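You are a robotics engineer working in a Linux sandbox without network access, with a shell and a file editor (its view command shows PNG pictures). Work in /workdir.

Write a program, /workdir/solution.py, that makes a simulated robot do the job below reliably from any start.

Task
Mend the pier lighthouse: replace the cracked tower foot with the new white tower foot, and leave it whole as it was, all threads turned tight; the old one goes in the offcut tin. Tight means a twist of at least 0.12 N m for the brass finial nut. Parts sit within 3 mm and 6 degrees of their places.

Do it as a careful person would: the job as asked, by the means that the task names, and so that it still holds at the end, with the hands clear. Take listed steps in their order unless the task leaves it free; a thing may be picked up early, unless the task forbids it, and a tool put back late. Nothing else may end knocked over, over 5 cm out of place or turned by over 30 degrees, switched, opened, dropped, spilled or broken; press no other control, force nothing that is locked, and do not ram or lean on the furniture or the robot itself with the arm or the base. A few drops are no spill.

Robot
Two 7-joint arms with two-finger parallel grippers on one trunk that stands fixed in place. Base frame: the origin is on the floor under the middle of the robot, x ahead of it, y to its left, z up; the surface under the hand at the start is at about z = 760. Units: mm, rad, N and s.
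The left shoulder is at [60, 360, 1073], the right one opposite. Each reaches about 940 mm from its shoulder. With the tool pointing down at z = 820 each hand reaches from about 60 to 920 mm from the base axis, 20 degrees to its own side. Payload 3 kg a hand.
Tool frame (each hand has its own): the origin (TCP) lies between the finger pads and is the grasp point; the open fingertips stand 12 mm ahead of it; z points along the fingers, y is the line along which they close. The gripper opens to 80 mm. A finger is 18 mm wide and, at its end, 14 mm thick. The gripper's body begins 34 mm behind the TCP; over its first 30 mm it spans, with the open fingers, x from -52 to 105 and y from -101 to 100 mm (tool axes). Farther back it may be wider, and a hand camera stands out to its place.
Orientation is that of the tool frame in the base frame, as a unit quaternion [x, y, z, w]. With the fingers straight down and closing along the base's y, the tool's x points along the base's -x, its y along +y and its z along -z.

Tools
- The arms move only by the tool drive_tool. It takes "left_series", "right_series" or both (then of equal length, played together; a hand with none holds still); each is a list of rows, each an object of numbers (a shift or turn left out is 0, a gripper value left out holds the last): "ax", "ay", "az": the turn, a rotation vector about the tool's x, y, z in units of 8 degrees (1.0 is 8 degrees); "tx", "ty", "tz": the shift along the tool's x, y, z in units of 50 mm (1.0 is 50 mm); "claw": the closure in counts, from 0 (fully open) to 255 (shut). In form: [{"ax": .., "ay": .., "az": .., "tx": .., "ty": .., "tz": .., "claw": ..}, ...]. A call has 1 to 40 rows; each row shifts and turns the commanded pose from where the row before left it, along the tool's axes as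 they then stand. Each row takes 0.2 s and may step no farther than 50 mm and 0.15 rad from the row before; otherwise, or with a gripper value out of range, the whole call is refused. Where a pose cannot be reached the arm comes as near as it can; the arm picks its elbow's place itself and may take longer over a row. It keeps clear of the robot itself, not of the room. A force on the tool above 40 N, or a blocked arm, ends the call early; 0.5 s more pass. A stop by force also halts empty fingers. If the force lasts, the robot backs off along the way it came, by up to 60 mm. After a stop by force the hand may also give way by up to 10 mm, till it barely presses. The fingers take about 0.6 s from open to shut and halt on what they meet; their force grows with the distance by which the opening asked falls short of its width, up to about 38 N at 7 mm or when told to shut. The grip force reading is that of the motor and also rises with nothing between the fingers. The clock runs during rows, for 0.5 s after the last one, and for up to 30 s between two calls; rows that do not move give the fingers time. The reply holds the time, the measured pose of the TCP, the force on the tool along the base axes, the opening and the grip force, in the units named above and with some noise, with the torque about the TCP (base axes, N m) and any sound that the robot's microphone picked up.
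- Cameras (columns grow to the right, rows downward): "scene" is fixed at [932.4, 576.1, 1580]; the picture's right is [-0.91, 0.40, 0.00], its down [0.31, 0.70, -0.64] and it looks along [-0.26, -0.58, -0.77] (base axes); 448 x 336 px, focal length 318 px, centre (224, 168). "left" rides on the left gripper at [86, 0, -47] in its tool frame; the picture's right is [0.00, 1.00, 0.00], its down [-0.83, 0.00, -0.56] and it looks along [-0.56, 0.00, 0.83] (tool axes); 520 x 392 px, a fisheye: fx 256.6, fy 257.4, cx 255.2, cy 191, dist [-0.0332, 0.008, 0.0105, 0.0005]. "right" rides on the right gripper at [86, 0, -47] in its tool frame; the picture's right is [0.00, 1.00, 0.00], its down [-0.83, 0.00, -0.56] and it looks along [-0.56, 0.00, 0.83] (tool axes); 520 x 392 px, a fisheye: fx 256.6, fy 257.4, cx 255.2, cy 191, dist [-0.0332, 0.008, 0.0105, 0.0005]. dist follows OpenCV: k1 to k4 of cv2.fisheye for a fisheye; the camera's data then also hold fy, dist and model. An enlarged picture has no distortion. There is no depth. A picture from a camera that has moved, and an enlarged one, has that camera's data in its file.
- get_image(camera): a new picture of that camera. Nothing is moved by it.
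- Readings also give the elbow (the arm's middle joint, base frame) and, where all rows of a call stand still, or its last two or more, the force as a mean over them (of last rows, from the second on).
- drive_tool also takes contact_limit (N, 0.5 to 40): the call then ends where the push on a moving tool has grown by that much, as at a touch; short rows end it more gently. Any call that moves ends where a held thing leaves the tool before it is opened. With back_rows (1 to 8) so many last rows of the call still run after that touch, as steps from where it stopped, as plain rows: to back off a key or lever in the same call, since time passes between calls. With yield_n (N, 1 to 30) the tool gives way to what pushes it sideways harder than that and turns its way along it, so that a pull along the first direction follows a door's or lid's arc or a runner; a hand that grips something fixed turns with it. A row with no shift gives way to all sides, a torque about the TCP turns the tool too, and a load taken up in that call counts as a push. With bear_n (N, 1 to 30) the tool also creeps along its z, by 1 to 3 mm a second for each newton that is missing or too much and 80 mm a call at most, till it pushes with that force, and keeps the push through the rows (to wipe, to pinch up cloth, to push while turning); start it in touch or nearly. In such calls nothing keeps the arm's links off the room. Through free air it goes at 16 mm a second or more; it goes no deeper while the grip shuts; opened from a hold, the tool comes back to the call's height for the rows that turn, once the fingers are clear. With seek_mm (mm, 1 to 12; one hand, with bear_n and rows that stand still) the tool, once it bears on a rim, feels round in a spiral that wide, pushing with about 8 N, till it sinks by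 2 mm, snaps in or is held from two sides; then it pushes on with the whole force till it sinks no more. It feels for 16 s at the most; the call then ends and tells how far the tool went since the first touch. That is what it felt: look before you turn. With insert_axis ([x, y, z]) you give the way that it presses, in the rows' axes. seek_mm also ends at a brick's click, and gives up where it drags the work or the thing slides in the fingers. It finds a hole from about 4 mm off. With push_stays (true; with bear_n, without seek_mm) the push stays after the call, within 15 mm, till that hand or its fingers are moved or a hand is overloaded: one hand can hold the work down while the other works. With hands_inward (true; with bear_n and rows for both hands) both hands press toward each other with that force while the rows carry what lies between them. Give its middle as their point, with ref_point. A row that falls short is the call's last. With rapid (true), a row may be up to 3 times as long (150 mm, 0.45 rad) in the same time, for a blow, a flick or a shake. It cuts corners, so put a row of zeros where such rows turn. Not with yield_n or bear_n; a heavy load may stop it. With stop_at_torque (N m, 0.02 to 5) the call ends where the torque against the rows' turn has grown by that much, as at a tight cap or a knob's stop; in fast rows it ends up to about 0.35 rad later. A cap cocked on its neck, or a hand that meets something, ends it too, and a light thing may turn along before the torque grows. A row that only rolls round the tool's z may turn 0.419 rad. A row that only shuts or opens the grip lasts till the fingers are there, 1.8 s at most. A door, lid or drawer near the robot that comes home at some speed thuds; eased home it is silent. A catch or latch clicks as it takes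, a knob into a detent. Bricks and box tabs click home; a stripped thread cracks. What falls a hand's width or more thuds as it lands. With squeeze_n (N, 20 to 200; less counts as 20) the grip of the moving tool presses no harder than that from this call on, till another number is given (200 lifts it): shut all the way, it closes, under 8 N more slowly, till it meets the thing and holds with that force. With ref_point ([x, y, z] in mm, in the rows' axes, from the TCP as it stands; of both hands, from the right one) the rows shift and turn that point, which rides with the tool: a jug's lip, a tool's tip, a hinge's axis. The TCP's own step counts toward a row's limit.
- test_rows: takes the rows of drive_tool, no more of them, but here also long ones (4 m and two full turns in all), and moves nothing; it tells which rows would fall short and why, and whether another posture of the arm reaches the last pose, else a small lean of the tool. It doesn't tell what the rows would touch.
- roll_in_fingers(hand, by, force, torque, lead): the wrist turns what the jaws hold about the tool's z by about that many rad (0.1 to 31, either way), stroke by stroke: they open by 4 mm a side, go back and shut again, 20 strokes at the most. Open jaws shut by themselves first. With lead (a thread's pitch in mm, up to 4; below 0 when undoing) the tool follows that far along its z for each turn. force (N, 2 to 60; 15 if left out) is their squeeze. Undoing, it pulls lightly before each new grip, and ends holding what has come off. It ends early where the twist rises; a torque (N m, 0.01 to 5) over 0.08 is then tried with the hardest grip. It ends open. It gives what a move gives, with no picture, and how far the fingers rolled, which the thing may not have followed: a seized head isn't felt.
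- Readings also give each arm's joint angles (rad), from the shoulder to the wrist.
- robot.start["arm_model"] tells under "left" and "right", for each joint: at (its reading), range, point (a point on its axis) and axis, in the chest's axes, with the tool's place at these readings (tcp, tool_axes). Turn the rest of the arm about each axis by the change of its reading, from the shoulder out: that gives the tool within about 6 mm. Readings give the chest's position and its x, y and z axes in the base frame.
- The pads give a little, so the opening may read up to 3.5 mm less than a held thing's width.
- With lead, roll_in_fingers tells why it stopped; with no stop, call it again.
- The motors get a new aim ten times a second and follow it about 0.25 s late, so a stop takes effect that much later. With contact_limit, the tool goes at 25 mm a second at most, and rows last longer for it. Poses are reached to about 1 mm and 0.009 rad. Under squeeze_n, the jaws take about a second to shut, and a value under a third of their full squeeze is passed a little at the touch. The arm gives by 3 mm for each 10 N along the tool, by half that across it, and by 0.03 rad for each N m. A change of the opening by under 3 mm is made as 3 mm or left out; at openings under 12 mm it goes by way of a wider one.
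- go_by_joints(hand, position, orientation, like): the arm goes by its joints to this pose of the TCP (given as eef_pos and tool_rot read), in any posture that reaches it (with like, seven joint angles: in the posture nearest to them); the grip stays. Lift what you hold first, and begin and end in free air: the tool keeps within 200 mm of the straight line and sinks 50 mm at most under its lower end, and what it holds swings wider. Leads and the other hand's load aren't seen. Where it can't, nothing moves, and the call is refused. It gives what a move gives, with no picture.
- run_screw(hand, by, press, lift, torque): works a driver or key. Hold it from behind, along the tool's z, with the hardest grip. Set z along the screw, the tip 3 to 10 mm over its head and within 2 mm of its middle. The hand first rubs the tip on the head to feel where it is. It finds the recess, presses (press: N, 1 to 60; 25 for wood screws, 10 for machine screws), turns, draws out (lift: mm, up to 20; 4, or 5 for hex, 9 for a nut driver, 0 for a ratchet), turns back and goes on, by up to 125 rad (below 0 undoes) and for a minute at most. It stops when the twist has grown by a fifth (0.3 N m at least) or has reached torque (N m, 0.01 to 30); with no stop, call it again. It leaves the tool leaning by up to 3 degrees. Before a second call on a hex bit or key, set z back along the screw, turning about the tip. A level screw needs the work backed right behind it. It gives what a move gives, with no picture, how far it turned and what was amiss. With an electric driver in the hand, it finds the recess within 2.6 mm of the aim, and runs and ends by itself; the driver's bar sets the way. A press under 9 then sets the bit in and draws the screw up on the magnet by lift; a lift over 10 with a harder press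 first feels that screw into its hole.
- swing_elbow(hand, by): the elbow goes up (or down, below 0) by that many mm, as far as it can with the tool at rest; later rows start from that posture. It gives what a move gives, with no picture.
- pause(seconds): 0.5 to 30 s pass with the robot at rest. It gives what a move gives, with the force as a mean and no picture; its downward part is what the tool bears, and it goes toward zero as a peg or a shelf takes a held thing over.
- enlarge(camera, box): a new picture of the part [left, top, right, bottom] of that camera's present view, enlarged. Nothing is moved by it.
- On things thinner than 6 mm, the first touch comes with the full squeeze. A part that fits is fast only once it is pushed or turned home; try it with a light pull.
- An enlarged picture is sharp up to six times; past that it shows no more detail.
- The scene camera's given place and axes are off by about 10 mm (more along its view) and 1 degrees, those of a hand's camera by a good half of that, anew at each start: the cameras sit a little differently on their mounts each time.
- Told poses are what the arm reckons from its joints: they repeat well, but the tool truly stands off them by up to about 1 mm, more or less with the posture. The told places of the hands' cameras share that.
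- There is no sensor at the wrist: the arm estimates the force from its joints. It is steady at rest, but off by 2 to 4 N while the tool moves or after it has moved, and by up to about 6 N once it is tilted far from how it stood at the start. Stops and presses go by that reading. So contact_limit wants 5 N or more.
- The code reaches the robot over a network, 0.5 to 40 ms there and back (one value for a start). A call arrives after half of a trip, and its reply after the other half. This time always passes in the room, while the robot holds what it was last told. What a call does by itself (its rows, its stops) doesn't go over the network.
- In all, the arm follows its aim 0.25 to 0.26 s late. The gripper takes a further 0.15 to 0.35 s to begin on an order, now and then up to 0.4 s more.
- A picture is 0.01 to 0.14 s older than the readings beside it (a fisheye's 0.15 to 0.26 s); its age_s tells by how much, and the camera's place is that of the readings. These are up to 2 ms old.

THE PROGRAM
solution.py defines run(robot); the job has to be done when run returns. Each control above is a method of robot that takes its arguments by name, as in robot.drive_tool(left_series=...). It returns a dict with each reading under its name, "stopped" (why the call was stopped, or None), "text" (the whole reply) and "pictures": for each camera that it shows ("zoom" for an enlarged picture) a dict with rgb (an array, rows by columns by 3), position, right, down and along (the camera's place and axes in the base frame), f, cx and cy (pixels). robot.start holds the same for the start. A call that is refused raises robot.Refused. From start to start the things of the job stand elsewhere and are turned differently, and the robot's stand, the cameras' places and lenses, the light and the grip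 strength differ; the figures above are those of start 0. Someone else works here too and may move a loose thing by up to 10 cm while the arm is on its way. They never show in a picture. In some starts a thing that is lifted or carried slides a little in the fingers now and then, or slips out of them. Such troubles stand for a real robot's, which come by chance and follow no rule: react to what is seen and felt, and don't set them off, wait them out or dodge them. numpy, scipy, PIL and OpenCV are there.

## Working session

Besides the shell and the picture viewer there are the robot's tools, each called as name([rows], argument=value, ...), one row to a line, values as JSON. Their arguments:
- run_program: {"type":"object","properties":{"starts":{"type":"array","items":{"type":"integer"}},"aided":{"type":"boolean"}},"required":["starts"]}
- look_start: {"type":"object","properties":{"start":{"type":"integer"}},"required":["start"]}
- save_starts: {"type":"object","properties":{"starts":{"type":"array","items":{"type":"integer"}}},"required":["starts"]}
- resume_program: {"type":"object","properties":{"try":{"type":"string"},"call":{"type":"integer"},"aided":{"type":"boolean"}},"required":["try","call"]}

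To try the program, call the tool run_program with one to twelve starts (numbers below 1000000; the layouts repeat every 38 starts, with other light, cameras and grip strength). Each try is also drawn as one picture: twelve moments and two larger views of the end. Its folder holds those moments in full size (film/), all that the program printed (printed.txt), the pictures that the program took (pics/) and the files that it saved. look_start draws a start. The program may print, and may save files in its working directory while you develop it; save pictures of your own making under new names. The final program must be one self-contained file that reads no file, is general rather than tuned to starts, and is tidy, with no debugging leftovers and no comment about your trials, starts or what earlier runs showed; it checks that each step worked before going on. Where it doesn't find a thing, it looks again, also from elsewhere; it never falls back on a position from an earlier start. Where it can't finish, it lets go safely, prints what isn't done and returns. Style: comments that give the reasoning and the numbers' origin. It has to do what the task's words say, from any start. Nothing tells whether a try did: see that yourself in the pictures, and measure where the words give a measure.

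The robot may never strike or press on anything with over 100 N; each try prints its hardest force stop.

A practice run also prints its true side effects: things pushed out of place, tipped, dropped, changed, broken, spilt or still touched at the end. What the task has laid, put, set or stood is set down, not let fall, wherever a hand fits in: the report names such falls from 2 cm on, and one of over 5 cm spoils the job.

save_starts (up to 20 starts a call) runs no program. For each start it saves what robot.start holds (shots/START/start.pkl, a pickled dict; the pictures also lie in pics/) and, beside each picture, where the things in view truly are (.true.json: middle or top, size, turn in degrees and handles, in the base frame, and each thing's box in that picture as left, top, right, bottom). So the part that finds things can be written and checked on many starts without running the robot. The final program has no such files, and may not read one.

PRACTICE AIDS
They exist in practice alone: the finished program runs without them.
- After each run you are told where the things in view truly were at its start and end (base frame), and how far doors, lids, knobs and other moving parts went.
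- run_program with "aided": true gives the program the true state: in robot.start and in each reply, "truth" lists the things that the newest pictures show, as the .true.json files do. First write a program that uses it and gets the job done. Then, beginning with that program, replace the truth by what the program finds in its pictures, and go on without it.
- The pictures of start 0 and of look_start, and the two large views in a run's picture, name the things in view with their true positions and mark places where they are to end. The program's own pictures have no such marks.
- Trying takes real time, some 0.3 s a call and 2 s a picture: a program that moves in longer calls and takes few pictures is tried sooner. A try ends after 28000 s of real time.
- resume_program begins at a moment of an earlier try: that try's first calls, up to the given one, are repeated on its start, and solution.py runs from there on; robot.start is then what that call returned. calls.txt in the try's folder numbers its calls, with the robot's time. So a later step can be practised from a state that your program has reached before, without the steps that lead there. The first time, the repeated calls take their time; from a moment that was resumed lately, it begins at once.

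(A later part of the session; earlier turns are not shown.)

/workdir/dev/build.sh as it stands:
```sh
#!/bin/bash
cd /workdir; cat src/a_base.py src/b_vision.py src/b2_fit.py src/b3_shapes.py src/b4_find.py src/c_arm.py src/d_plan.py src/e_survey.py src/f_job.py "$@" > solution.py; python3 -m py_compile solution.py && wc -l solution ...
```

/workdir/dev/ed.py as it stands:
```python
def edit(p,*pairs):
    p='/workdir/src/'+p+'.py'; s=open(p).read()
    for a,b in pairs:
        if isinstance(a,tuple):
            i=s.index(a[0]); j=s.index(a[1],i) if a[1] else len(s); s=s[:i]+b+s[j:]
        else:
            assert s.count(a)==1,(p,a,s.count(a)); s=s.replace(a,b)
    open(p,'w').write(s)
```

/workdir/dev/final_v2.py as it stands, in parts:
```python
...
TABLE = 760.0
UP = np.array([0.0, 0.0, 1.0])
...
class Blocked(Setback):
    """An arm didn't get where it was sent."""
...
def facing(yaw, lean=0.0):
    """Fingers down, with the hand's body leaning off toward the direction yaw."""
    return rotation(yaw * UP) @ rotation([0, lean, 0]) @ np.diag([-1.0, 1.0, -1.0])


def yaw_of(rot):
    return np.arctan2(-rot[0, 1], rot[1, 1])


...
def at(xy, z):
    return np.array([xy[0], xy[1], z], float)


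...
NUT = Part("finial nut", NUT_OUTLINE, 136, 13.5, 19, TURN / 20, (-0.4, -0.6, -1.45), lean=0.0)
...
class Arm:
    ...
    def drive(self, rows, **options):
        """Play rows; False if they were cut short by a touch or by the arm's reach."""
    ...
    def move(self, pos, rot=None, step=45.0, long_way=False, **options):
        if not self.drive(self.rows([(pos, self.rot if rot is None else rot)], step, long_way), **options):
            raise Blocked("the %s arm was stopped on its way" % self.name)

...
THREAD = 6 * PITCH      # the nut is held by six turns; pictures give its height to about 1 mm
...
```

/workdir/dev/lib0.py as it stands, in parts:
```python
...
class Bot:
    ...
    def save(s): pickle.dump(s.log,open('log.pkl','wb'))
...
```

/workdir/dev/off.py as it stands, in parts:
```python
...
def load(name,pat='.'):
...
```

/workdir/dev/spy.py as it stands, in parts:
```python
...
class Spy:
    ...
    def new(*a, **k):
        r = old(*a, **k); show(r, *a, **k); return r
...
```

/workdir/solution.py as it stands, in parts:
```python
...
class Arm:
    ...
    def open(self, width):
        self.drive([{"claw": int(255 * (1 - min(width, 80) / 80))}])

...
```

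```bash
cd /workdir && cp dev/final_v2.py solution.py && python3 - <<'E'
import pickle, difflib, numpy as np
def rd(r):
    rows=[l.split() for l in open('runs/%s/calls.txt'%r) if l[0].isdigit()]
    t=[0]+[float(x[1]) for x in rows]
    return [(int(x[0]),x[3][:3],round(b-a,1)) for x,a,b in zip(rows,t,t[1:])]
A,B=rd('040_start4003'),rd('041_start4003'); L=pickle.load(open('runs/041_start4003/log.pkl','rb'))
def segs(X):
    out=[[]]
    for x in X:
        out[-1].append(x)
        if x[1]=='enl': out.append([])
    return out
f=lambda s:' '.join(('%.1f'%d if k=='dri' else k[0]) for _,k,d in s)
for s in segs(A): 
    if s and not 80<s[0][0]<130 and not 490<s[0][0]<525: print('A',s[0][0],f(s))
print()
for s in segs(B): 
    if s and not 80<s[0][0]<130 and not 455<s[0][0]<495: print('B',s[0][0],f(s),'  #',L[s[-1][0]][0][-32:])
E
```

```text
A 1 14.2 t 2.5 t 2.1 0.7 0.7 g 4.8 e
A 11 t 1.1 0.7 2.3 0.7 e
A 17 0.9 1.3 0.7 e
A 21 0.9 2.1 0.7 e
A 25 1.1 1.4 0.7 e
A 29 8.5 0.9 t 3.5 1.4 0.7 g 2.4 e
A 38 1.0 t 3.4 1.5 0.7 g 2.8 e
A 46 4.1 t 1.1 1.7 0.7 e
A 52 1.8 0.8 1.7 1.2 1.1 0.7 e
A 59 1.8 1.4 1.1 0.7 e
A 64 2.0 0.7 0.7 e
A 68 1.9 1.1 3.5 1.1 3.1 0.7 e
A 75 2.0 1.2 3.5 1.0 3.3 0.7 e
A 131 2.0 1.1 3.5 0.7 0.7 e
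A 137 1.0 0.7 1.5 t 1.5 7.3 3.8 0.7 1.0 1.1 1.1 0.7 e
A 150 1.9 2.2 t t 6.7 1.7 0.7 e
A 158 1.7 0.7 2.1 1.8 1.1 1.3 t 1.5 7.3 3.5 0.7 1.3 0.9 1.1 0.7 e
A 174 1.2 2.2 t 2.2 2.5 0.7 e
A 181 1.8 0.7 2.7 1.1 1.5 1.4 t 1.9 7.0 3.8 0.7 1.3 0.9 1.1 0.7 e
A 197 1.4 2.1 t 2.5 1.7 0.7 e
A 204 1.4 0.7 3.5 1.6 1.5 1.5 t 1.3 7.4 3.5 0.7 1.4 0.9 1.2 0.7 e
A 220 1.3 2.1 t 2.1 2.4 0.7 e
A 227 1.6 0.7 4.3 1.6 1.9 1.3 t t t 1.8 t t t 0.7 t 0.7 g t t t 1.2 7.0 3.6 0.7 1.4 0.9 1.1 0.7 e
A 256 1.2 2.2 t 1.9 1.7 0.7 e
A 263 1.4 0.7 5.5 1.8 2.5 1.0 t 2.9 2.5 0.7 e
A 274 1.1 6.0 0.7 1.5 0.9 1.1 0.7 e
A 282 1.2 2.2 t 3.3 5.9 0.7 e
A 289 1.2 0.9 3.7 1.6 2.6 t 4.3 1.4 0.7 e
A 299 1.5 0.7 1.9 5.6 0.7 1.0 1.1 1.9 0.8 e
A 309 1.4 1.0 t 1.9 6.1 0.7 e
A 316 1.1 0.7 3.5 1.7 2.5 t 1.7 1.7 0.7 e
A 326 1.4 0.7 1.9 4.0 0.7 1.1 1.1 1.5 0.7 e
A 336 1.4 1.0 t 1.3 6.5 0.7 e
A 343 1.0 0.7 3.5 1.6 2.6 t 1.2 2.0 0.6 e
A 353 1.8 0.7 1.9 2.9 0.8 1.0 0.9 1.3 0.7 e
A 363 1.5 1.2 t 2.1 6.2 0.7 e
A 370 1.2 0.7 3.7 1.1 2.6 t 1.9 1.7 0.7 e
A 380 1.6 0.7 1.9 2.5 0.7 1.1 1.2 1.1 0.7 e
A 390 1.7 1.1 t 1.7 6.5 0.7 e
A 397 1.2 0.7 4.1 0.7 0.7 1.8 2.6 t 1.8 2.0 0.7 e
A 409 1.5 0.8 1.7 1.6 0.7 1.0 0.9 0.9 0.7 e
A 419 1.8 0.9 t 1.7 6.6 0.7 e
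A 426 1.2 0.7 3.7 1.0 2.6 t 2.2 2.9 0.7 e
A 436 2.4 t 2.3 8.1 3.8 0.7 1.2 1.2 1.1 0.7 e
A 447 1.0 2.1 t 3.3 1.6 0.7 g 5.0 e
A 456 2.4 t 3.3 6.6 0.7 e
A 462 1.3 0.7 3.7 1.1 2.6 t 2.3 2.0 0.8 e
A 472 2.5 0.7 1.9 0.8 1.1 0.6 e
A 479 1.8 1.2 1.5 0.7 e
A 484 1.9 1.1 4.3 1.6 3.1 0.7 e
A 526 1.9 1.1 4.2 1.9 1.9 0.7 e
A 533 1.8 1.1 0.9 r 1.0 0.9 0.6 e
A 541 2.0 1.1 0.9 r 1.1 0.9 0.7 e
A 549 2.0 1.3 0.9 r 1.1 0.9 0.7 e
A 557 2.0 1.2 1.0 r 1.1 0.9 0.7 e
A 565 2.0 0.9 0.9 r 1.1 0.7 0.7 e
A 573 2.0 1.1 0.9 r 0.9 0.7 0.7 e
A 581 2.1 1.1 0.9 r 0.9 0.7 0.7 e
A 589 1.8 1.1 1.2 0.6 0.8 e
A 595 1.9 1.3 2.1 1.3 0.7 0.7 e
A 602 2.0 1.3 1.1 0.9 1.3 t 2.6 1.1 0.7 g 5.3 e
A 614 t 2.1

B 1 17.2 t 2.5 t 2.3 0.7 0.7 g 5.7 e   # y/survey/find_tower/find_oblong:
B 11 t 1.1 0.7 2.3 0.7 e   # _tower/find_oblong/calibrate_on:
B 17 0.9 1.3 0.7 e   # _tower/find_oblong/calibrate_on:
B 21 0.9 2.1 0.8 e   # _tower/find_oblong/calibrate_on:
B 25 0.9 1.3 0.7 e   # _tower/find_oblong/calibrate_on:
B 29 7.0 0.9 t 3.5 1.4 0.8 g 2.7 e   # vey/survey/find_tin/find_oblong:
B 38 1.1 t 3.4 1.5 0.7 g 3.0 e   # survey/survey/find_part:new foot
B 46 4.0 t 1.1 1.7 0.8 e   # /lift_off/watch_tower:finial nut
B 52 1.9 0.7 1.7 1.2 1.1 0.7 e   # /grip_nut/watch_tower:finial nut
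B 59 2.1 1.3 1.1 0.7 e   # ew/loosen/watch_tower:finial nut
B 64 1.9 0.8 0.7 e   # /grip_nut/watch_tower:finial nut
B 68 2.0 1.1 3.5 1.1 3.1 0.7 e   # /grip_nut/watch_tower:finial nut
B 75 2.1 1.1 3.5 1.1 3.1 0.7 e   # /grip_nut/watch_tower:finial nut
B 131 2.1 1.1 3.5 0.7 0.7 e   # take/lift_off/unscrew:finial nut
B 137 1.1 0.7 1.5 t 1.6 7.3 3.7 0.7 1.4 1.1 1.1 0.7 e   # k/set_down/watch_part:finial nut
B 150 1.9 2.1 t t 6.7 1.7 0.7 e   # f/take/lift_off/watch_tower:roof
B 158 1.9 0.7 2.2 1.6 1.1 1.4 t 1.6 7.3 3.6 0.8 1.4 0.9 1.1 0.7 e   # ff/park/set_down/watch_part:roof
B 174 1.1 2.2 t 2.3 2.4 0.7 e   # ake/lift_off/watch_tower:lantern
B 181 1.9 0.7 2.7 0.9 1.5 1.4 t 2.1 7.0 3.5 0.7 1.1 0.9 1.1 0.7 e   # park/set_down/watch_part:lantern
B 197 1.2 2.2 t 1.9 1.6 0.7 e   # ake/lift_off/watch_tower:gallery
B 204 1.5 0.7 3.5 1.6 1.5 1.4 t 1.9 7.3 3.7 0.7 1.2 0.9 1.2 0.6 e   # park/set_down/watch_part:gallery
B 220 1.3 2.3 t 1.9 1.8 0.7 e   # ft_off/watch_tower:red tower top
B 227 1.5 0.7 4.4 1.6 1.9 1.4 t 2.5 7.0 3.6 0.7 1.6 1.1 1.1 0.7 e   # et_down/watch_part:red tower top
B 243 1.4 2.2 t 2.6 1.6 0.7 e   # ift_off/watch_tower:cracked foot
B 250 1.3 0.7 5.5 1.6 2.5 1.0 t 3.5 2.4 0.7 e   # discard:cracked foot
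B 261 1.0 5.7 0.7 1.5 1.1 1.0 0.7 e   # set_down/watch_part:cracked foot
B 269 1.2 2.1 t 3.3 5.8 0.7 e   # e/pick/grasp/watch_part:new foot
B 276 1.2 0.7 3.5 1.1 2.4 t 4.3 1.4 0.7 e   # t_on/thread/watch_tower:new foot
B 286 1.4 0.7 1.9 5.5 0.7 1.0 1.1 1.9 0.7 e   # put_on/watch_tower:new foot
B 296 1.5 1.1 t 4.9 6.2 0.7 e   # k/grasp/watch_part:red tower top
B 303 1.2 0.7 3.7 1.7 2.5 t 2.6 1.8 0.8 e   # thread/watch_tower:red tower top
B 313 1.4 0.7 1.9 4.3 0.7 1.1 1.1 1.5 0.7 e   # put_on/watch_tower:red tower top
B 323 1.6 1.1 t t 8.5 t t t 4.6 t 1.8 6.4 0.7 e   # ke/pick/grasp/watch_part:gallery
B 337 1.2 0.7 4.1 0.7 0.9 1.5 2.5 t 1.7 2.1 0.7 e   # ut_on/thread/watch_tower:gallery
B 349 1.5 0.7 1.9 2.8 0.7 1.0 1.1 1.3 0.7 e   # put_on/watch_tower:gallery
B 359 1.7 1.2 t t 5.5 6.2 0.7 e   # ke/pick/grasp/watch_part:lantern
B 367 1.2 0.7 3.5 1.1 2.5 t 1.7 1.8 0.7 e   # ut_on/thread/watch_tower:lantern
B 377 1.6 0.7 1.7 2.7 0.6 1.2 1.1 1.1 0.7 e   # put_on/watch_tower:lantern
B 387 1.5 1.2 t 1.5 6.5 0.7 e   # /take/pick/grasp/watch_part:roof
B 394 1.2 0.8 3.5 1.8 2.6 t 1.3 2.1 0.7 e   # put_on/thread/watch_tower:roof
B 404 1.7 0.7 1.8 1.8 0.7 1.0 1.1 0.9 0.7 e   # put_on/watch_tower:roof
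B 414 2.0 1.1 t t 8.1 6.5 0.8 e   # pick/grasp/watch_part:finial nut
B 422 1.1 0.8 3.7 1.1 2.6 t 2.3 2.0 0.7 e   # on/thread/watch_tower:finial nut
B 432 2.6 0.7 1.7 0.7 1.3 0.7 e   # on/thread/watch_tower:finial nut
B 439 1.8 1.2 0.7 0.7 e   # /grip_nut/watch_tower:finial nut
B 444 2.0 1.1 3.5 0.9 3.0 0.7 e   # /grip_nut/watch_tower:finial nut
B 451 2.0 1.1 3.5 1.1 3.1 0.7 e   # /grip_nut/watch_tower:finial nut
B 501 1.9 1.1 0.9 r 0.9 0.9 0.7 e   # /grip_nut/watch_tower:finial nut
B 509 2.0 1.1 0.9 r 1.1 0.9 0.7 e   # /grip_nut/watch_tower:finial nut
B 517 1.9 1.1 0.9 r 0.9 0.9 0.7 e   # /grip_nut/watch_tower:finial nut
B 525 1.9 1.1 0.9 r 0.9 1.1 0.7 e   # /grip_nut/watch_tower:finial nut
B 533 2.0 1.1 0.9 r 1.1 0.8 0.7 e   # /grip_nut/watch_tower:finial nut
B 541 1.9 1.1 0.9 r 1.1 0.7 0.7 e   # /grip_nut/watch_tower:finial nut
B 549 1.8 1.3 0.9 r 1.1 0.7 0.7 e   # /grip_nut/watch_tower:finial nut
B 557 1.9 1.1 1.1 0.8 0.6 e   # put_back/grip_nut/watch_tower:
B 563 1.9 1.1 4.5 1.1 0.9 0.7 e   # put_back/grip_nut/watch_tower:
B 570 2.0 1.1 1.1 0.9 1.3 t 2.3 1.1 0.7 g 5.2 e   # withdraw/find_tower/find_oblong:
B 582 t 2.8   # withdraw:
```

```bash
cd /workdir && python3 - <<'E'
from PIL import Image, ImageDraw
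import json,glob
names='471 482 493 509 519 527 532 539 546 554 561 568 576 583 591'.split()
W=Image.new('RGB',(5*330,3*330))
for i,n in enumerate(names):
    im=Image.open('runs/040_start4003/pics/%s_zoom.png'%n).convert('RGB').resize((330,330)); ImageDraw.Draw(im).text((4,4),n,fill=(255,0,0)); W.paste(im,(i%5*330,i//5*330))
    try:
        j=json.load(open('runs/040_start4003/pics/%s_zoom.json'%n)); print(n,[round(x,1) for x in j['position']])
    except Exception as e: print(n,e)
W.save('dev/m4003.png')
E
for r in runs/040_*; do echo $r $(python3 - <<E
rows=[l.split() for l in open('$r/calls.txt') if l[0].isdigit()]
k=[i for i,x in enumerate(rows) if x[3].startswith('roll')][0]
print([round(float(rows[i][1])-float(rows[i-1][1]),1) for i in range(k-8-7*5,k-7,7)],[round(float(rows[i+1][1])-float(rows[i][1]),1) for i in range(k-8-7*5,k-7,7)])
E
); done
```

```text
471 [402.3, -2.1, 865.4]
482 [504.8, -184.2, 978.2]
493 [403.1, -3.8, 864.5]
509 [404.2, -1.9, 866.6]
519 [504.2, -183.4, 977.6]
527 [503.9, -182.4, 961.4]
532 [547.8, -44.3, 960.7]
539 [549.2, -48.7, 962.2]
546 [548.6, -46.0, 961.5]
554 [549.5, -47.5, 961.9]
561 [550.2, -49.3, 960.4]
568 [548.8, -49.2, 960.5]
576 [548.4, -48.4, 960.0]
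583 [448.0, -178.7, 959.4]
591 [456.0, -182.9, 957.1]
runs/040_start4003 [4.2, 4.3, 4.3, 4.2, 4.2, 4.2] [1.9, 1.8, 1.6, 1.9, 1.9, 1.9]
runs/040_start4005 [4.3, 4.2, 3.6, 4.2, 3.5, 3.5] [1.9, 2.3, 1.1, 1.9, 1.1, 1.0]
runs/040_start4007 [4.2, 3.6, 3.5, 3.7, 3.6, 4.3] [1.7, 1.1, 1.2, 1.2, 1.1, 1.9]
runs/040_start4009 [3.5, 3.5, 4.3, 3.5, 3.7, 4.3] [1.1, 1.2, 1.9, 0.9, 1.1, 1.8]
runs/040_start4012 [3.5, 3.5, 4.3, 4.2, 3.5, 3.5] [1.1, 1.1, 1.8, 1.9, 1.1, 1.1]
runs/040_start4015 [3.5, 4.3, 3.5, 3.5, 3.5, 4.3] [1.5, 2.3, 1.1, 0.9, 1.1, 1.7]
runs/040_start4022 [4.3, 3.5, 4.3, 3.5, 4.2, 4.2] [1.8, 1.1, 1.8, 1.1, 1.9, 1.9]
runs/040_start4027 [4.3, 4.3, 4.3, 3.6, 3.5, 3.6] [1.9, 1.7, 1.7, 1.1, 1.2, 1.2]
runs/040_start4028 [3.5, 4.3, 4.3, 4.3, 4.3, 3.5] [1.0, 1.8, 1.8, 1.9, 1.8, 0.9]
runs/040_start4029 [3.5, 4.3, 3.5, 4.3, 4.3, 3.5] [1.2, 1.9, 1.2, 2.2, 1.6, 1.1]
runs/040_start4031 [4.2, 3.5, 4.3, 3.5, 3.5, 3.5] [1.9, 1.3, 1.9, 1.1, 1.2, 1.1]
runs/040_start4036 [4.3, 4.3, 4.3, 3.6, 4.3, 3.5] [1.9, 1.9, 1.9, 1.1, 1.9, 1.1]
```

View /workdir/dev/m4003.png

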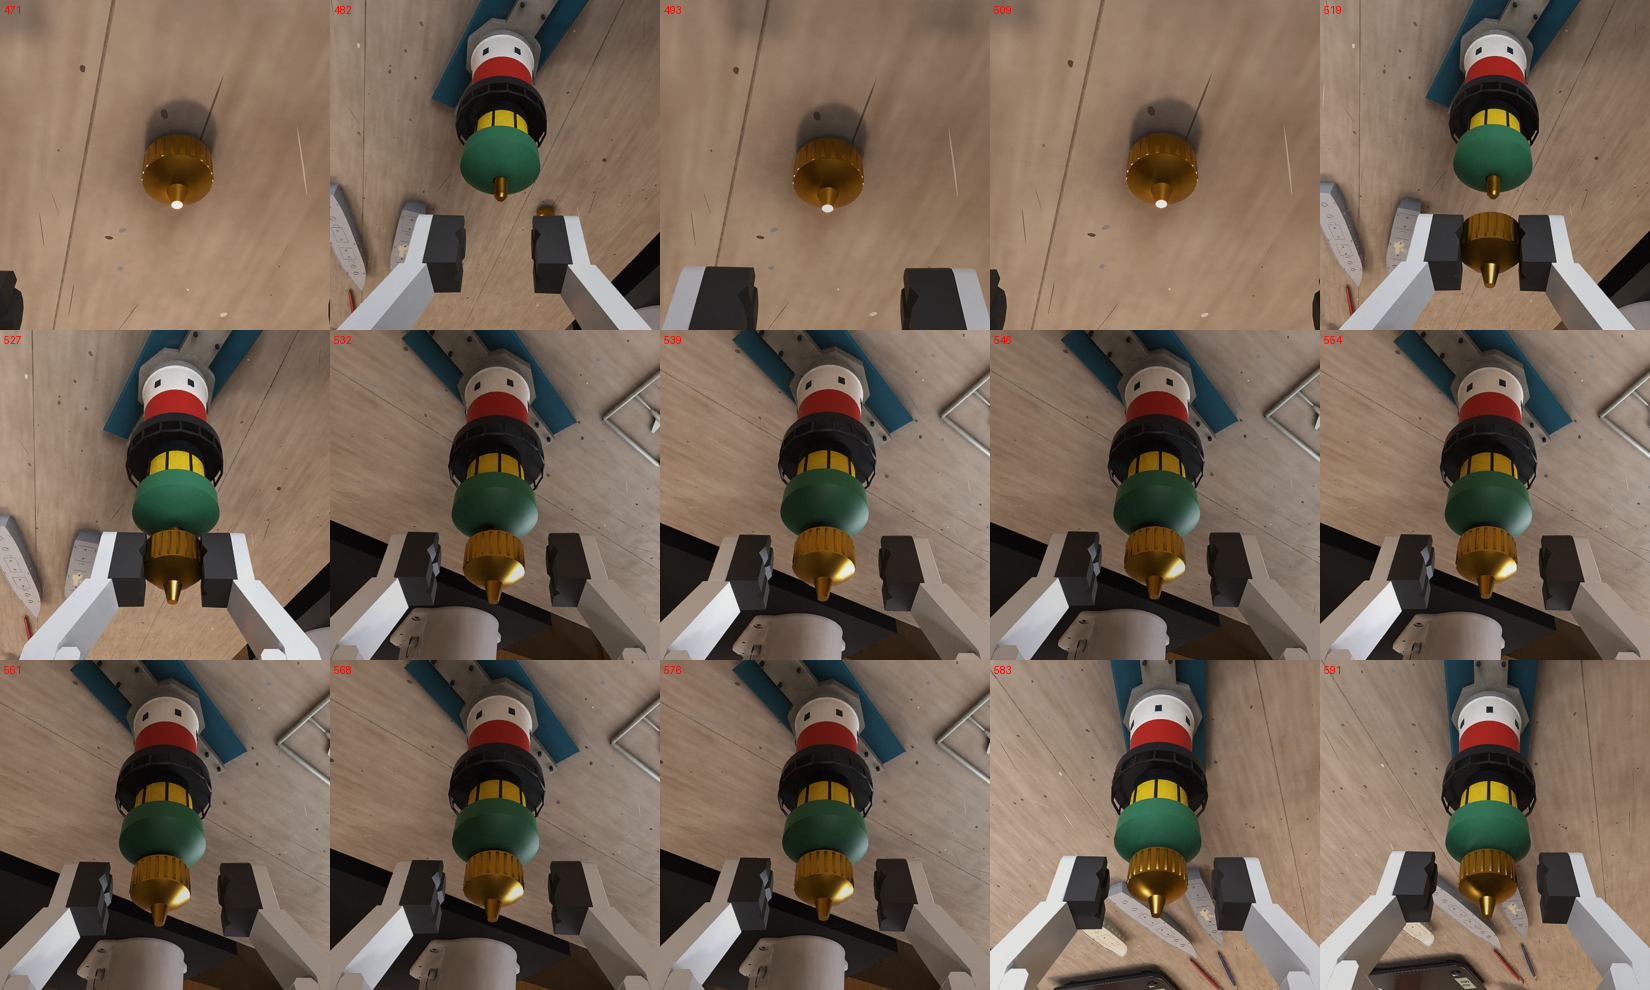

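```bash
cd /workdir && cat > solution.py <<'E'
def run(robot):
    def show(tag, r):
        nut = [t['centre'] for t in r.get('truth') or [] if 'finial' in t['name'] and 'centre' in t]
        print(tag, r['time'], r['right_eef_pos'], r['right_ft_force'], 'gap', r['right_finger_gap'], r['right_grasp_force'], r['stopped'], nut)
        print('    ', [l[:200] for l in r['text'].split('\n') if not l.startswith(('left_', 'right_', 'time', 'chest'))][:4])
    show('shut', robot.start)
    show('rise', robot.drive_tool(right_series=[{'tz': -0.393}] * 10))
    show('still', robot.drive_tool(right_series=[{'tz': 0.0}] * 5))
    show('down', robot.drive_tool(right_series=[{'tz': 0.855}] * 4, contact_limit=18))
    show('feel', robot.drive_tool(right_series=[{'tz': 0.038}] * 16, contact_limit=9))
    show('up', robot.drive_tool(right_series=[{'tz': -0.04}]))
    show('feel', robot.drive_tool(right_series=[{'tz': 0.038}] * 4, contact_limit=9))
    show('open', robot.drive_tool(right_series=[{'claw': 140}]))
    show('rise', robot.drive_tool(right_series=[{'tz': -0.393}] * 4))
E
```

```text
(no output)
```

resume_program(try="040_start4003", call=429, aided=true)

```text
start 4003: the program ran to its end; ended at 653 s after 8 calls; force stops 2, the hardest at 40 N; side effects: none; picture: runs/042_start4003/film.png
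truly, at the start (base frame, mm): model pier middle [479.0, -100.0, 832.0], turned -105.0 degrees; white tower foot middle [555.0, 43.0, 778.0], turned -68.0 degrees; red tower top middle [479.0, -100.0, 833.0], turned -105.0 degrees; black gallery middle [479.0, -100.0, 856.0], turned -105.0 degrees; yellow lantern middle [479.0, -100.0, 869.0], turned -105.0 degrees; green roof middle [479.0, -100.0, 888.0], turned -105.0 degrees; brass finial nut middle [479.0, -100.0, 906.0], turned -105.0 degrees; cracked tower foot middle [479.0, -100.0, 800.0], turned -105.0 degrees; offcut tin top [600.0, -560.0, 761.0], turned -90.0 degrees; frigate hull middle [530.0, 190.0, 769.0], turned -93.0 degrees; destroyer hull middle [600.0, 200.0, 769.0], turned -78.0 degrees; cork sanding block middle [540.0, -400.0, 772.0], turned -82.0 degrees; middle table drawer middle [417.0, -30.0, 654.0], slid to 0.0 (shut 0.0, open 310.0); tiny jet middle [540.0, -228.0, 764.0], turned -90.0 degrees; spare runner middle [540.0, -230.0, 762.0], turned -90.0 degrees; tug hull middle [685.0, 200.0, 770.0], turned -85.0 degrees
truly, at the end (base frame, mm): model pier middle [481.0, -100.0, 832.0], turned -104.0 degrees; white tower foot middle [481.0, -100.0, 800.0], turned 76.0 degrees; red tower top middle [481.0, -101.0, 833.0], turned -105.0 degrees; black gallery middle [481.0, -101.0, 856.0], turned -105.0 degrees; yellow lantern middle [481.0, -101.0, 869.0], turned -104.0 degrees; green roof middle [481.0, -100.0, 888.0], turned -104.0 degrees; brass finial nut middle [380.0, 81.0, 770.0], turned -51.0 degrees; cracked tower foot middle [601.0, -559.0, 782.0], turned 160.0 degrees; offcut tin top [600.0, -560.0, 761.0], turned -90.0 degrees; frigate hull middle [530.0, 190.0, 769.0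], turned -93.0 degrees; destroyer hull middle [600.0, 200.0, 769.0], turned -78.0 degrees; tug hull middle [685.0, 200.0, 770.0], turned -85.0 degrees; tiny jet middle [540.0, -228.0, 764.0], turned -90.0 degrees; spare runner middle [540.0, -230.0, 762.0], turned -90.0 degrees; blue detail brush middle [555.0, 419.0, 763.0], turned -93.0 degrees; red paint brush middle [595.0, 429.0, 763.0], turned -86.0 degrees
truly, parts that move: middle table drawer slides from 0 (shut) to 310 (open) mm: 0 at the start, 0 to 0 on the way, 0 at the end; kitchen scale tare button slides from 0 (shut) to 2 (open) mm: -0 at the start, -0 to -0 on the way, -0 at the end; left table drawer slides from 0 (shut) to 310 (open) mm: 0 at the start, 0 to 0 on the way, 0 at the end; right table drawer slides from 0 (shut) to 310 (open) mm: 0 at the start, 0 to 0 on the way, 0 at the end; dial turns from 0 (shut) to 355 (open) degrees: 0 at the start, 0 to 0 on the way, 0 at the end
.665, -3.491]", 'stops so far: 2, the hardest at 40 N', 'stopped in row 1 (right hand): the force on the tool passed its limit at 40 N (the readings are from after the stop); the commanded pose is now the measured one']
rise 635.2 [380.4, 80.4, 970.8] [-2.0, 1.9, 0.5] gap 22.9 0.1 None [[380.0, 81.0, 770.0]]
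     ["right joints allow a turn about the tool's z of: [2.967, -2.618]", 'stops so far: 2, the hardest at 40 N']
still 636.7 [380.4, 80.4, 970.8] [-2.1, 1.9, 0.4] gap 22.9 0.0 None [[380.0, 81.0, 770.0]]
     ["right joints allow a turn about the tool's z of: [2.967, -2.618]", 'stops so far: 2, the hardest at 40 N']
down 644.0 [380.2, 80.5, 799.7] [-0.5, 1.2, 1.1] gap 22.9 0.0 None [[380.0, 81.0, 770.0]]
     ["right joints allow a turn about the tool's z of: [3.665, -3.491]", 'stops so far: 2, the hardest at 40 N']
feel 648.0 [380.2, 80.5, 773.6] [-1.1, 0.0, 0.8] gap 22.9 0.0 stopped in row 16 (right hand): the force on the tool changed by as much as was asked; the commanded pose now lies on the row's line, as far along as the tool got [[380.0, 81.0, 770.0]]
     ["right joints allow a turn about the tool's z of: [3.665, -3.491]", 'stops so far: 2, the hardest at 40 N', "stopped in row 16 (right hand): the force on the tool changed by as much as was asked; the commanded pose now lies on the row's line, as far along as the tool got"]
up 648.7 [380.3, 80.7, 775.8] [-0.9, 1.6, -0.8] gap 22.9 0.0 None [[380.0, 81.0, 770.0]]
     ["right joints allow a turn about the tool's z of: [3.665, -3.491]", 'stops so far: 2, the hardest at 40 N']
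feel 650.1 [380.5, 80.6, 773.5] [-0.8, 1.1, -0.5] gap 22.9 0.1 stopped in row 4 (right hand): the force on the tool changed by as much as was asked; the commanded pose now lies on the row's line, as far along as the tool got [[380.0, 81.0, 770.0]]
     ["right joints allow a turn about the tool's z of: [3.665, -3.491]", 'stops so far: 2, the hardest at 40 N', "stopped in row 4 (right hand): the force on the tool changed by as much as was asked; the commanded pose now lies on the row's line, as far along as the tool got"]
open 651.2 [380.5, 80.8, 773.5] [-1.0, 1.1, -0.8] gap 35.9 0.1 None [[380.0, 81.0, 770.0]]
     ["right joints allow a turn about the tool's z of: [3.665, -3.491]", 'stops so far: 2, the hardest at 40 N']
rise 652.5 [380.1, 80.3, 852.6] [0.4, 1.0, -1.7] gap 35.9 0.1 None [[380.0, 81.0, 770.0]]
     ["right joints allow a turn about the tool's z of: [3.665, -3.491]", 'stops so far: 2, the hardest at 40 N']
```

```bash
cd /workdir && cp solution.py dev/diag429.py && cp dev/final_v2.py solution.py
```

```text
(no output)
```

```bash
cd /workdir && head -2 runs/042_start4003/printed.txt | cut -c1-300; cat > dev/tabletouch.py <<'E'
import pickle, numpy as np, glob, sys, multiprocessing as mp
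def one(f):
    L=pickle.load(open(f,'rb')); out=[]
    for i,l in enumerate(L):
        for part in ('finial nut','roof','gallery'):
            if l[0].endswith('pick/grasp:'+part) and i+1<len(L) and L[i+1][0]!=l[0] and L[i-1][5].get('contact_limit')==9:
                h='left' if 'left_series' in l[5] else 'right'; p=L[i-1]
                out.append('%s z%.1f%s fz %.0f>%.0f g%.1f/%.0f'%(part[:3],p[2][h+'_eef_pos'][2]-760,'T' if p[1]['stopped'] else '',p[2][h+'_ft_force'][2],l[2][h+'_ft_force'][2],l[2][h+'_finger_gap'],l[2][h+'_grasp_force']))
        if l[0].endswith('set_down:finial nut') and l[5].get('contact_limit')==9 and L[i+2][5].get('contact_limit')!=9:
            h='left' if 'left_series' in l[5] else 'right'; out.append('set %.1f fz %.0f'%(l[2][h+'_eef_pos'][2]-760,l[2][h+'_ft_force'][2]))
    return f.split('/')[3]+' '+' | '.join(out)
with mp.Pool(2) as p:
    for s in p.imap(one,sorted(sum([glob.glob('/workdir/runs/%s_*/log.pkl'%r) for r in sys.argv[1:]],[]))): print(s,flush=True)
E
timeout 500 python3 dev/tabletouch.py 041 038 033 031 030 | cut -c1-190
```

```text
shut 632.7 [380.1, 80.7, 774.0] [-0.1, -0.2, 1.4] gap 18.7 42.5 stopped in row 1 (right hand): the force on the tool passed its limit at 40 N (the readings are from after the stop); the commanded pose is now the measured one [[380.0, 81.0, 770.0]]
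     ["right joints allow a turn about the tool's z of: [3.665, -3.491]", 'stops so far: 2, the hardest at 40 N', 'stopped in row 1 (right hand): the force on the tool passed its limit at 40 N (the readings are from after the stop); the commanded pose is now the measured one']
030_start2005 set 14.6 fz 0 | gal z15.2 fz 1>0 g44.9/39 | roo z15.2 fz 1>0 g32.4/40 | fin z13.6 fz 1>1 g19.2/38
030_start2006 set 13.9 fz -0 | gal z15.8 fz 0>0 g45.0/32 | roo z16.3 fz 2>1 g32.8/32 | fin z14.1 fz -0>-0 g19.0/33
030_start3001 set 13.4 fz 0 | gal z15.3 fz -1>-1 g45.1/25 | roo z15.0 fz 0>-1 g32.6/26 | fin z13.1 fz -1>-0 g19.2/25
030_start3002 set 14.4 fz -1 | gal z15.4 fz -1>-1 g44.6/38 | roo z15.6 fz -0>-0 g32.4/38 | fin z13.2 fz -0>-0 g18.9/38
030_start3003 set 14.1 fz 0 | gal z15.3 fz -1>-1 g44.9/40 | roo z15.3 fz 1>-0 g32.8/40 | fin z13.0 fz 1>1 g18.9/40
030_start3004 set 13.8 fz 1 | gal z16.0 fz -2>-2 g44.8/31 | roo z15.1 fz 3>-1 g32.9/31 | fin z13.0 fz 1>1 g19.2/31
030_start3005 set 13.8 fz 2 | gal z15.7 fz 2>1 g45.1/22 | roo z15.6 fz 2>1 g33.0/22 | fin z13.6 fz -0>-0 g19.2/22
030_start3006 set 14.2 fz 0 | gal z15.6 fz 1>-1 g45.0/43 | roo z15.2 fz 0>0 g32.5/43 | fin z12.7 fz -1>-1 g18.9/43
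030_start380 set 16.4 fz 0 | gal z15.3 fz 0>0 g44.8/42 | roo z14.9 fz -0>-0 g32.6/42 | fin z13.8 fz 2>2 g18.9/42
030_start418 set 13.9 fz 1 | gal z15.3 fz 3>6 g44.8/29 | roo z15.4 fz 1>1 g32.6/29 | fin z13.3 fz 1>1 g19.2/29
030_start435 set 14.3 fz -1 | gal z15.0 fz -2>-2 g45.2/30 | roo z14.8 fz 0>-0 g32.8/30 | fin z12.2 fz -0>0 g19.2/30
030_start455 set 13.6 fz 0 | gal z15.7 fz 1>1 g44.9/32 | roo z15.0 fz 2>1 g32.8/32 | fin z13.0 fz 1>0 g19.1/32
031_start3005 set 14.3 fz 2 | gal z16.0 fz 1>1 g45.2/22 | roo z15.6 fz 0>1 g33.0/22 | fin z13.5 fz -0>-0 g18.9/22
031_start3006 set 14.7 fz 0 | gal z15.1 fz -0>-0 g45.0/42 | roo z15.6 fz -1>-1 g32.9/43 | fin z12.9 fz -1>-2 g18.6/43
031_start3007 set 13.8 fz 1 | gal z16.0 fz -0>-0 g45.0/33 | roo z16.2 fz -0>-0 g32.9/33 | fin z14.2 fz -0>-0 g19.1/33
031_start3008 set 14.1 fz 0 | gal z15.6 fz -0>-0 g44.4/31 | roo z16.3 fz 1>4 g32.5/32 | fin z13.3 fz -0>0 g18.9/31
031_start3009 set 13.8 fz 1 | gal z15.6 fz -2>-1 g44.5/34 | roo z15.4 fz -0>-0 g33.0/34 | fin z13.0 fz -1>-1 g19.1/34
031_start3010 set 13.7 fz -1 | gal z15.3 fz 4>3 g45.1/22 | roo z15.3 fz 2>1 g33.2/22 | fin z13.9 fz 1>1 g19.2/22
031_start3011 set 15.2 fz 1 | gal z15.8 fz 2>3 g45.3/30 | roo z15.6 fz 3>5 g33.0/30 | fin z13.4 fz 2>2 g19.2/30
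031_start418 set 13.8 fz -0 | gal z15.7 fz 2>1 g44.8/29 | roo z15.3 fz -0>0 g32.7/29 | fin z12.8 fz 2>1 g19.1/29
031_start455 set 15.0 fz 1 | gal z15.6 fz 2>6 g44.9/32 | gal z14.6 fz 2>1 g45.2/32 | gal z15.1 fz 1>1 g45.2/32 | roo z15.3 fz 0>0 g32.4/32 | fin z13.4 fz 1>1 g19.1/32
031_start456 set 14.1 fz -1 | gal z15.3 fz -1>-3 g44.8/24 | gal z15.5 fz 2>-0 g44.8/25 | roo z15.4 fz 0>-1 g32.7/25 | fin z13.0 fz 0>0 g19.0/25
031_start473 set 13.7 fz -0 | gal z16.7 fz 0>0 g44.5/43 | roo z15.0 fz 0>-0 g32.7/43 | fin z13.3 fz -2>-1 g18.6/43
031_start493 set 13.4 fz 0 | gal z15.9 fz -1>-1 g44.8/39 | roo z15.3 fz 1>1 g32.8/39 | fin z12.6 fz 0>0 g18.8/39
033_start3008 set 14.2 fz 0 | gal z15.3 fz 0>0 g44.8/31 | gal z15.2 fz -0>-0 g45.1/30 | gal z15.1 fz -0>-0 g45.1/30
033_start3013 set 13.9 fz -0 | gal z15.3 fz -0>-1 g44.8/32 | gal z15.3 fz 0>1 g44.8/32 | gal z14.9 fz 2>1 g44.8/32 | gal z16.1 fz -0>-0 g45.1/32 | roo z15.7 fz 0>0 g32.6/32 | roo z15.3 fz -1
033_start3019 set 13.6 fz 0 | gal z15.4 fz -1>-1 g44.6/26 | gal z17.1 fz 4>2 g45.1/26 | gal z15.4 fz -0>-1 g44.6/26 | roo z15.5 fz -0>-1 g32.9/26 | roo z15.4 fz 1>-1 g32.6/26 | roo z15.6 fz 
033_start3020 set 13.8 fz -1 | gal z15.3 fz 2>2 g44.7/35 | gal z15.5 fz -0>-2 g44.7/34 | gal z15.4 fz -0>-0 g45.0/35 | roo z15.7 fz 3>3 g32.5/35 | roo z15.0 fz 0>1 g33.0/35 | roo z15.5 fz 1>
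033_start3021 set 14.0 fz 2 | gal z15.6 fz 2>2 g44.8/40 | gal z15.7 fz 2>2 g44.8/40 | gal z15.7 fz 3>3 g44.8/40 | roo z15.2 fz 3>3 g32.5/40 | roo z15.0 fz 4>3 g32.5/41
033_start3022 set 13.3 fz 0 | gal z15.4 fz 3>3 g45.0/33 | gal z15.5 fz -0>-0 g44.6/33 | gal z15.7 fz 1>1 g44.6/33 | roo z15.9 fz 3>2 g32.6/33
033_start3023 set 13.7 fz 2 | gal z15.7 fz -1>4 g44.8/45 | gal z15.7 fz 3>3 g44.5/45 | gal z15.5 fz 3>3 g44.8/44 | roo z15.3 fz 1>1 g32.6/45
033_start3024 set 13.3 fz 1 | gal z15.6 fz 2>2 g44.5/39 | gal z15.5 fz 1>0 g44.9/38 | gal z15.5 fz 3>2 g44.6/39 | roo z15.8 fz 4>3 g32.8/39 | roo z15.8 fz 2>2 g32.8/40 | roo z15.6 fz 4>4 g32
038_start3039 set 16.3 fz 3
038_start3040 set 13.8 fz 0 | gal z16.0 fz -0>-0 g44.8/45 | gal z15.3 fz 0>-0 g45.1/45 | roo z15.1 fz 0>-2 g32.5/45 | fin z12.8 fz -2>-2 g18.9/45
038_start3045 set 14.1 fz 0 | gal z16.2 fz -1>-1 g44.6/31 | roo z15.1 fz 1>1 g32.7/31 | fin z13.3 fz 0>1 g19.2/31
038_start3051 set 13.5 fz 1 | gal z15.5 fz -2>-2 g45.0/41 | roo z15.2 fz 0>4 g32.5/41 | fin z13.1 fz -1>-1 g18.8/41
038_start3057 set 13.7 fz 1 | gal z16.1 fz 5>6 g44.5/32 | roo z14.9 fz 4>3 g32.8/33 | fin z12.4 fz 1>3 g18.9/33
038_start3067 set 13.3 fz 2 | gal z16.1 fz 2>2 g45.2/21 | roo z15.5 fz 2>2 g32.9/21 | fin z13.5 fz 2>1 g19.2/21
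038_start3068 set 13.7 fz 1 | gal z15.2 fz 0>0 g44.8/34 | gal z15.0 fz 1>0 g44.8/34 | roo z15.2 fz 0>0 g32.5/34 | fin z12.6 fz 2>2 g19.0/34
038_start3070 set 13.9 fz 1 | gal z15.0 fz 1>1 g44.9/41 | roo z15.9 fz 2>2 g32.3/41 | fin z13.6 fz 1>0 g18.9/41
038_start3074 set 14.5 fz 1 | gal z15.7 fz 2>3 g44.5/39 | roo z15.8 fz 3>2 g32.7/39 | fin z13.3 fz 1>1 g19.0/39
038_start3077 set 22.7 fz 1 | set 18.9 fz 1 | set 14.3 fz 2 | fin z12.9 fz 3>1 g19.1/26 | set 14.9 fz 0 | gal z15.1 fz 2>2 g44.7/27 | roo z15.2 fz 2>2 g32.7/27 | fin z13.4 fz 4>3 g18.9/28
038_start3078 set 13.8 fz -0 | gal z15.1 fz 1>1 g44.5/36 | roo z15.5 fz -2>-2 g32.6/37 | fin z12.8 fz 1>1 g19.0/37
038_start3095 set 14.4 fz 1 | gal z14.9 fz 2>1 g44.8/45 | roo z16.1 fz 2>2 g32.7/44 | fin z13.1 fz 2>2 g18.6/45
041_start4003 set 14.0 fz 1 | gal z17.1 fz 3>4 g44.6/43 | roo z15.8 fz 1>1 g32.9/43 | fin z12.9 fz -0>-0 g18.7/42
```

```bash
cd /workdir && cat > solution.py <<'E'
def run(robot):
    def show(tag, r):
        nut = [t['centre'] for t in r.get('truth') or [] if 'finial' in t['name'] and 'centre' in t]
        print(tag, r['right_eef_pos'], r['right_ft_force'][2], 'gap', r['right_finger_gap'], r['right_grasp_force'], (r['stopped'] or '')[11:85], nut, [l[13:] for l in r['text'].split('\n') if l.startswith('stops so')])
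        return r
    go = lambda tag, rows, **k: show(tag, robot.drive_tool(right_series=rows, **k))
    show('start', robot.start)
    for _ in range(3):
        if not go('shut', [{'claw': 255}])['stopped']:
            break
        go('up', [{'tz': -0.03}])
    go('rise', [{'tz': -0.3}] * 2)
    go('set', [{'tz': 0.038}] * 19, contact_limit=9)
    go('open', [{'claw': 150}])
    robot.drive_tool(right_series=[{'tz': -0.7}, {'tx': -0.9}, {'tz': 0.55}])
    for claw in (0, 150, 190):
        robot.drive_tool(right_series=[{'claw': claw}])
        go('table', [{'tz': 0.01}] * 30, contact_limit=6)
        robot.drive_tool(right_series=[{'tz': -0.15}])
    robot.drive_tool(right_series=[{'tz': -0.9}])
E
```

```text
(no output)
```

resume_program(try="040_start4003", call=428, aided=true)

```text
start 4003: the program ran to its end; ended at 663 s after 17 calls; force stops 2, the hardest at 40 N; side effects: none; picture: runs/043_start4003/film.png
truly, at the start (base frame, mm): model pier middle [479.0, -100.0, 832.0], turned -105.0 degrees; white tower foot middle [555.0, 43.0, 778.0], turned -68.0 degrees; red tower top middle [479.0, -100.0, 833.0], turned -105.0 degrees; black gallery middle [479.0, -100.0, 856.0], turned -105.0 degrees; yellow lantern middle [479.0, -100.0, 869.0], turned -105.0 degrees; green roof middle [479.0, -100.0, 888.0], turned -105.0 degrees; brass finial nut middle [479.0, -100.0, 906.0], turned -105.0 degrees; cracked tower foot middle [479.0, -100.0, 800.0], turned -105.0 degrees; offcut tin top [600.0, -560.0, 761.0], turned -90.0 degrees; frigate hull middle [530.0, 190.0, 769.0], turned -93.0 degrees; destroyer hull middle [600.0, 200.0, 769.0], turned -78.0 degrees; cork sanding block middle [540.0, -400.0, 772.0],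 turned -82.0 degrees; middle table drawer middle [417.0, -30.0, 654.0], slid to 0.0 (shut 0.0, open 310.0); tiny jet middle [540.0, -228.0, 764.0], turned -90.0 degrees; spare runner middle [540.0, -230.0, 762.0], turned -90.0 degrees; tug hull middle [685.0, 200.0, 770.0], turned -85.0 degrees
truly, at the end (base frame, mm): model pier middle [481.0, -100.0, 832.0], turned -104.0 degrees; white tower foot middle [481.0, -100.0, 800.0], turned 76.0 degrees; red tower top middle [481.0, -101.0, 833.0], turned -105.0 degrees; black gallery middle [481.0, -101.0, 856.0], turned -105.0 degrees; yellow lantern middle [481.0, -101.0, 869.0], turned -104.0 degrees; green roof middle [481.0, -100.0, 888.0], turned -104.0 degrees; brass finial nut middle [380.0, 81.0, 770.0], turned -51.0 degrees; cracked tower foot middle [601.0, -559.0, 782.0], turned 160.0 degrees; offcut tin top [600.0, -560.0, 761.0], turned -90.0 degrees; frigate hull middle [530.0, 190.0, 769.0], turned -93.0 degrees; destroyer hull middle [600.0, 200.0, 769.0], turned -78.0 degrees; tug hull middle [685.0, 200.0, 770.0], turned -85.0 degrees; blue detail brush middle [555.0, 419.0, 763.0], turned -93.0 degrees; red paint brush middle [595.0, 429.0, 763.0], turned -86.0 degrees; tiny jet middle [540.0, -228.0, 764.0], turned -90.0 degrees; spare runner middle [540.0, -230.0, 762.0], turned -90.0 degrees
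truly, parts that move: middle table drawer slides from 0 (shut) to 310 (open) mm: 0 at the start, 0 to 0 on the way, 0 at the end; kitchen scale tare button slides from 0 (shut) to 2 (open) mm: -0 at the start, -0 to -0 on the way, -0 at the end; left table drawer slides from 0 (shut) to 310 (open) mm: 0 at the start, 0 to 0 on the way, 0 at the end; right table drawer slides from 0 (shut) to 310 (open) mm: 0 at the start, 0 to 0 on the way, 0 at the end; dial turns from 0 (shut) to 355 (open) degrees: 0 at the start, 0 to 0 on the way, 0 at the end
start [380.0, 80.7, 773.6] 2.3 gap 33.5 0.1  [[380.0, 81.0, 770.0]] [' 1, the hardest at 40 N']
shut [380.2, 80.9, 774.0] 1.4 gap 18.7 43.2 row 1 (right hand): the force on the tool passed its limit at 40 N (the re [[380.0, 81.0, 770.0]] [' 2, the hardest at 40 N']
up [380.2, 80.6, 774.8] -0.2 gap 22.9 0.1  [[380.0, 81.0, 770.0]] [' 2, the hardest at 40 N']
shut [380.2, 80.6, 774.7] -0.3 gap 18.7 42.9  [[380.0, 81.0, 770.0]] [' 2, the hardest at 40 N']
rise [380.7, 80.7, 805.4] -0.4 gap 18.7 42.8  [[381.0, 81.0, 801.0]] [' 2, the hardest at 40 N']
set [381.1, 80.8, 774.8] 2.3 gap 18.7 43.5 row 19 (right hand): the force on the tool changed by as much as was asked [[381.0, 81.0, 770.0]] [' 2, the hardest at 40 N']
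open [380.7, 80.8, 774.8] 0.6 gap 32.7 0.1  [[380.0, 81.0, 770.0]] [' 2, the hardest at 40 N']
table [369.1, 124.1, 773.8] 1.4 gap 79.6 0.1 row 25 (right hand): the force on the tool changed by as much as was asked [[380.0, 81.0, 770.0]] [' 2, the hardest at 40 N']
table [369.1, 124.6, 773.7] -0.5 gap 33.1 0.0 row 20 (right hand): the force on the tool changed by as much as was asked [[380.0, 81.0, 770.0]] [' 2, the hardest at 40 N']
table [369.2, 124.4, 773.6] 0.1 gap 20.1 0.0 row 20 (right hand): the force on the tool changed by as much as was asked [[380.0, 81.0, 770.0]] [' 2, the hardest at 40 N']
```

```bash
cd /workdir && cp solution.py dev/diag428.py && cp dev/final_v2.py solution.py
```

```text
(no output)
```

```bash
cd /workdir/dev && rm -rf src_v2 && cp -r ../src src_v2 && python3 - <<'E'
from ed import edit
edit('c_arm',("""        self.drive([{"claw": int(255 * (1 - min(width, 80) / 80))}])

    def shut(self):
        self.drive([{"claw": 255}])
""","""        \"\"\"Fingertips that drag on the table are halted by a force stop; they then try a little higher.\"\"\"
        for _ in range(3):
            if self.drive([{"claw": int(255 * (1 - min(width, 80) / 80))}]):
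                return
            self.move(self.pos + 1.5 * UP)
        raise Blocked("the %s hand's fingers were stopped" % self.name)

    def shut(self):
        self.open(0)
"""))
edit('a_base',('NUT_OUTLINE, 136, 13.5, 19','NUT_OUTLINE, 136, 15, 19'),
 ("the TCP over its underside: the pads touch no other part","the TCP over its underside: the fingertips clear what it stands on"))
edit('f_job',("""            arm.move(at(bench.pier, TABLE + NUT.seat + NUT.grip + np.clip(height, 0, 5)), facing(yaw_of(arm.rot)))
""","""            grip = NUT.grip - 1.5 * (height < THREAD / 2)       # for the hard turns, the pads take all of its knurl
            arm.move(at(bench.pier, TABLE + NUT.seat + grip + np.clip(height, 0, 5)), facing(yaw_of(arm.rot)))
"""))
E
cd /workdir && dev/build.sh && awk 'length>120' solution.py | wc -l && diff dev/final_v2.py solution.py; cp solution.py dev/final_v3.py; md5sum solution.py; python3 -c "print([(s,s%38) for s in (4040,4044,4045,4049,4052,4056,4061,4065,4066,4068,4073,4079)])"
```

```text
1408 solution.py
0
732c732,737
<         self.drive([{"claw": int(255 * (1 - min(width, 80) / 80))}])
---
>         """Fingertips that drag on the table are halted by a force stop; they then try a little higher."""
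>         for _ in range(3):
>             if self.drive([{"claw": int(255 * (1 - min(width, 80) / 80))}]):
>                 return
>             self.move(self.pos + 1.5 * UP)
>         raise Blocked("the %s hand's fingers were stopped" % self.name)
735c740
<         self.drive([{"claw": 255}])
---
>         self.open(0)
f5a1d22b4ea235b31d17be0d76ea2226  solution.py
[(4040, 12), (4044, 16), (4045, 17), (4049, 21), (4052, 24), (4056, 28), (4061, 33), (4065, 37), (4066, 0), (4068, 2), (4073, 7), (4079, 13)]Traceback (most recent call last):
  File "<stdin>", line 16, in <module>
  File "/workdir/dev/ed.py", line 7, in edit
    assert s.count(a)==1,(p,a,s.count(a)); s=s.replace(a,b)
           ^^^^^^^^^^^^^
AssertionError: ('/workdir/src/a_base.py', 'NUT_OUTLINE, 136, 13.5, 19', 0)
```

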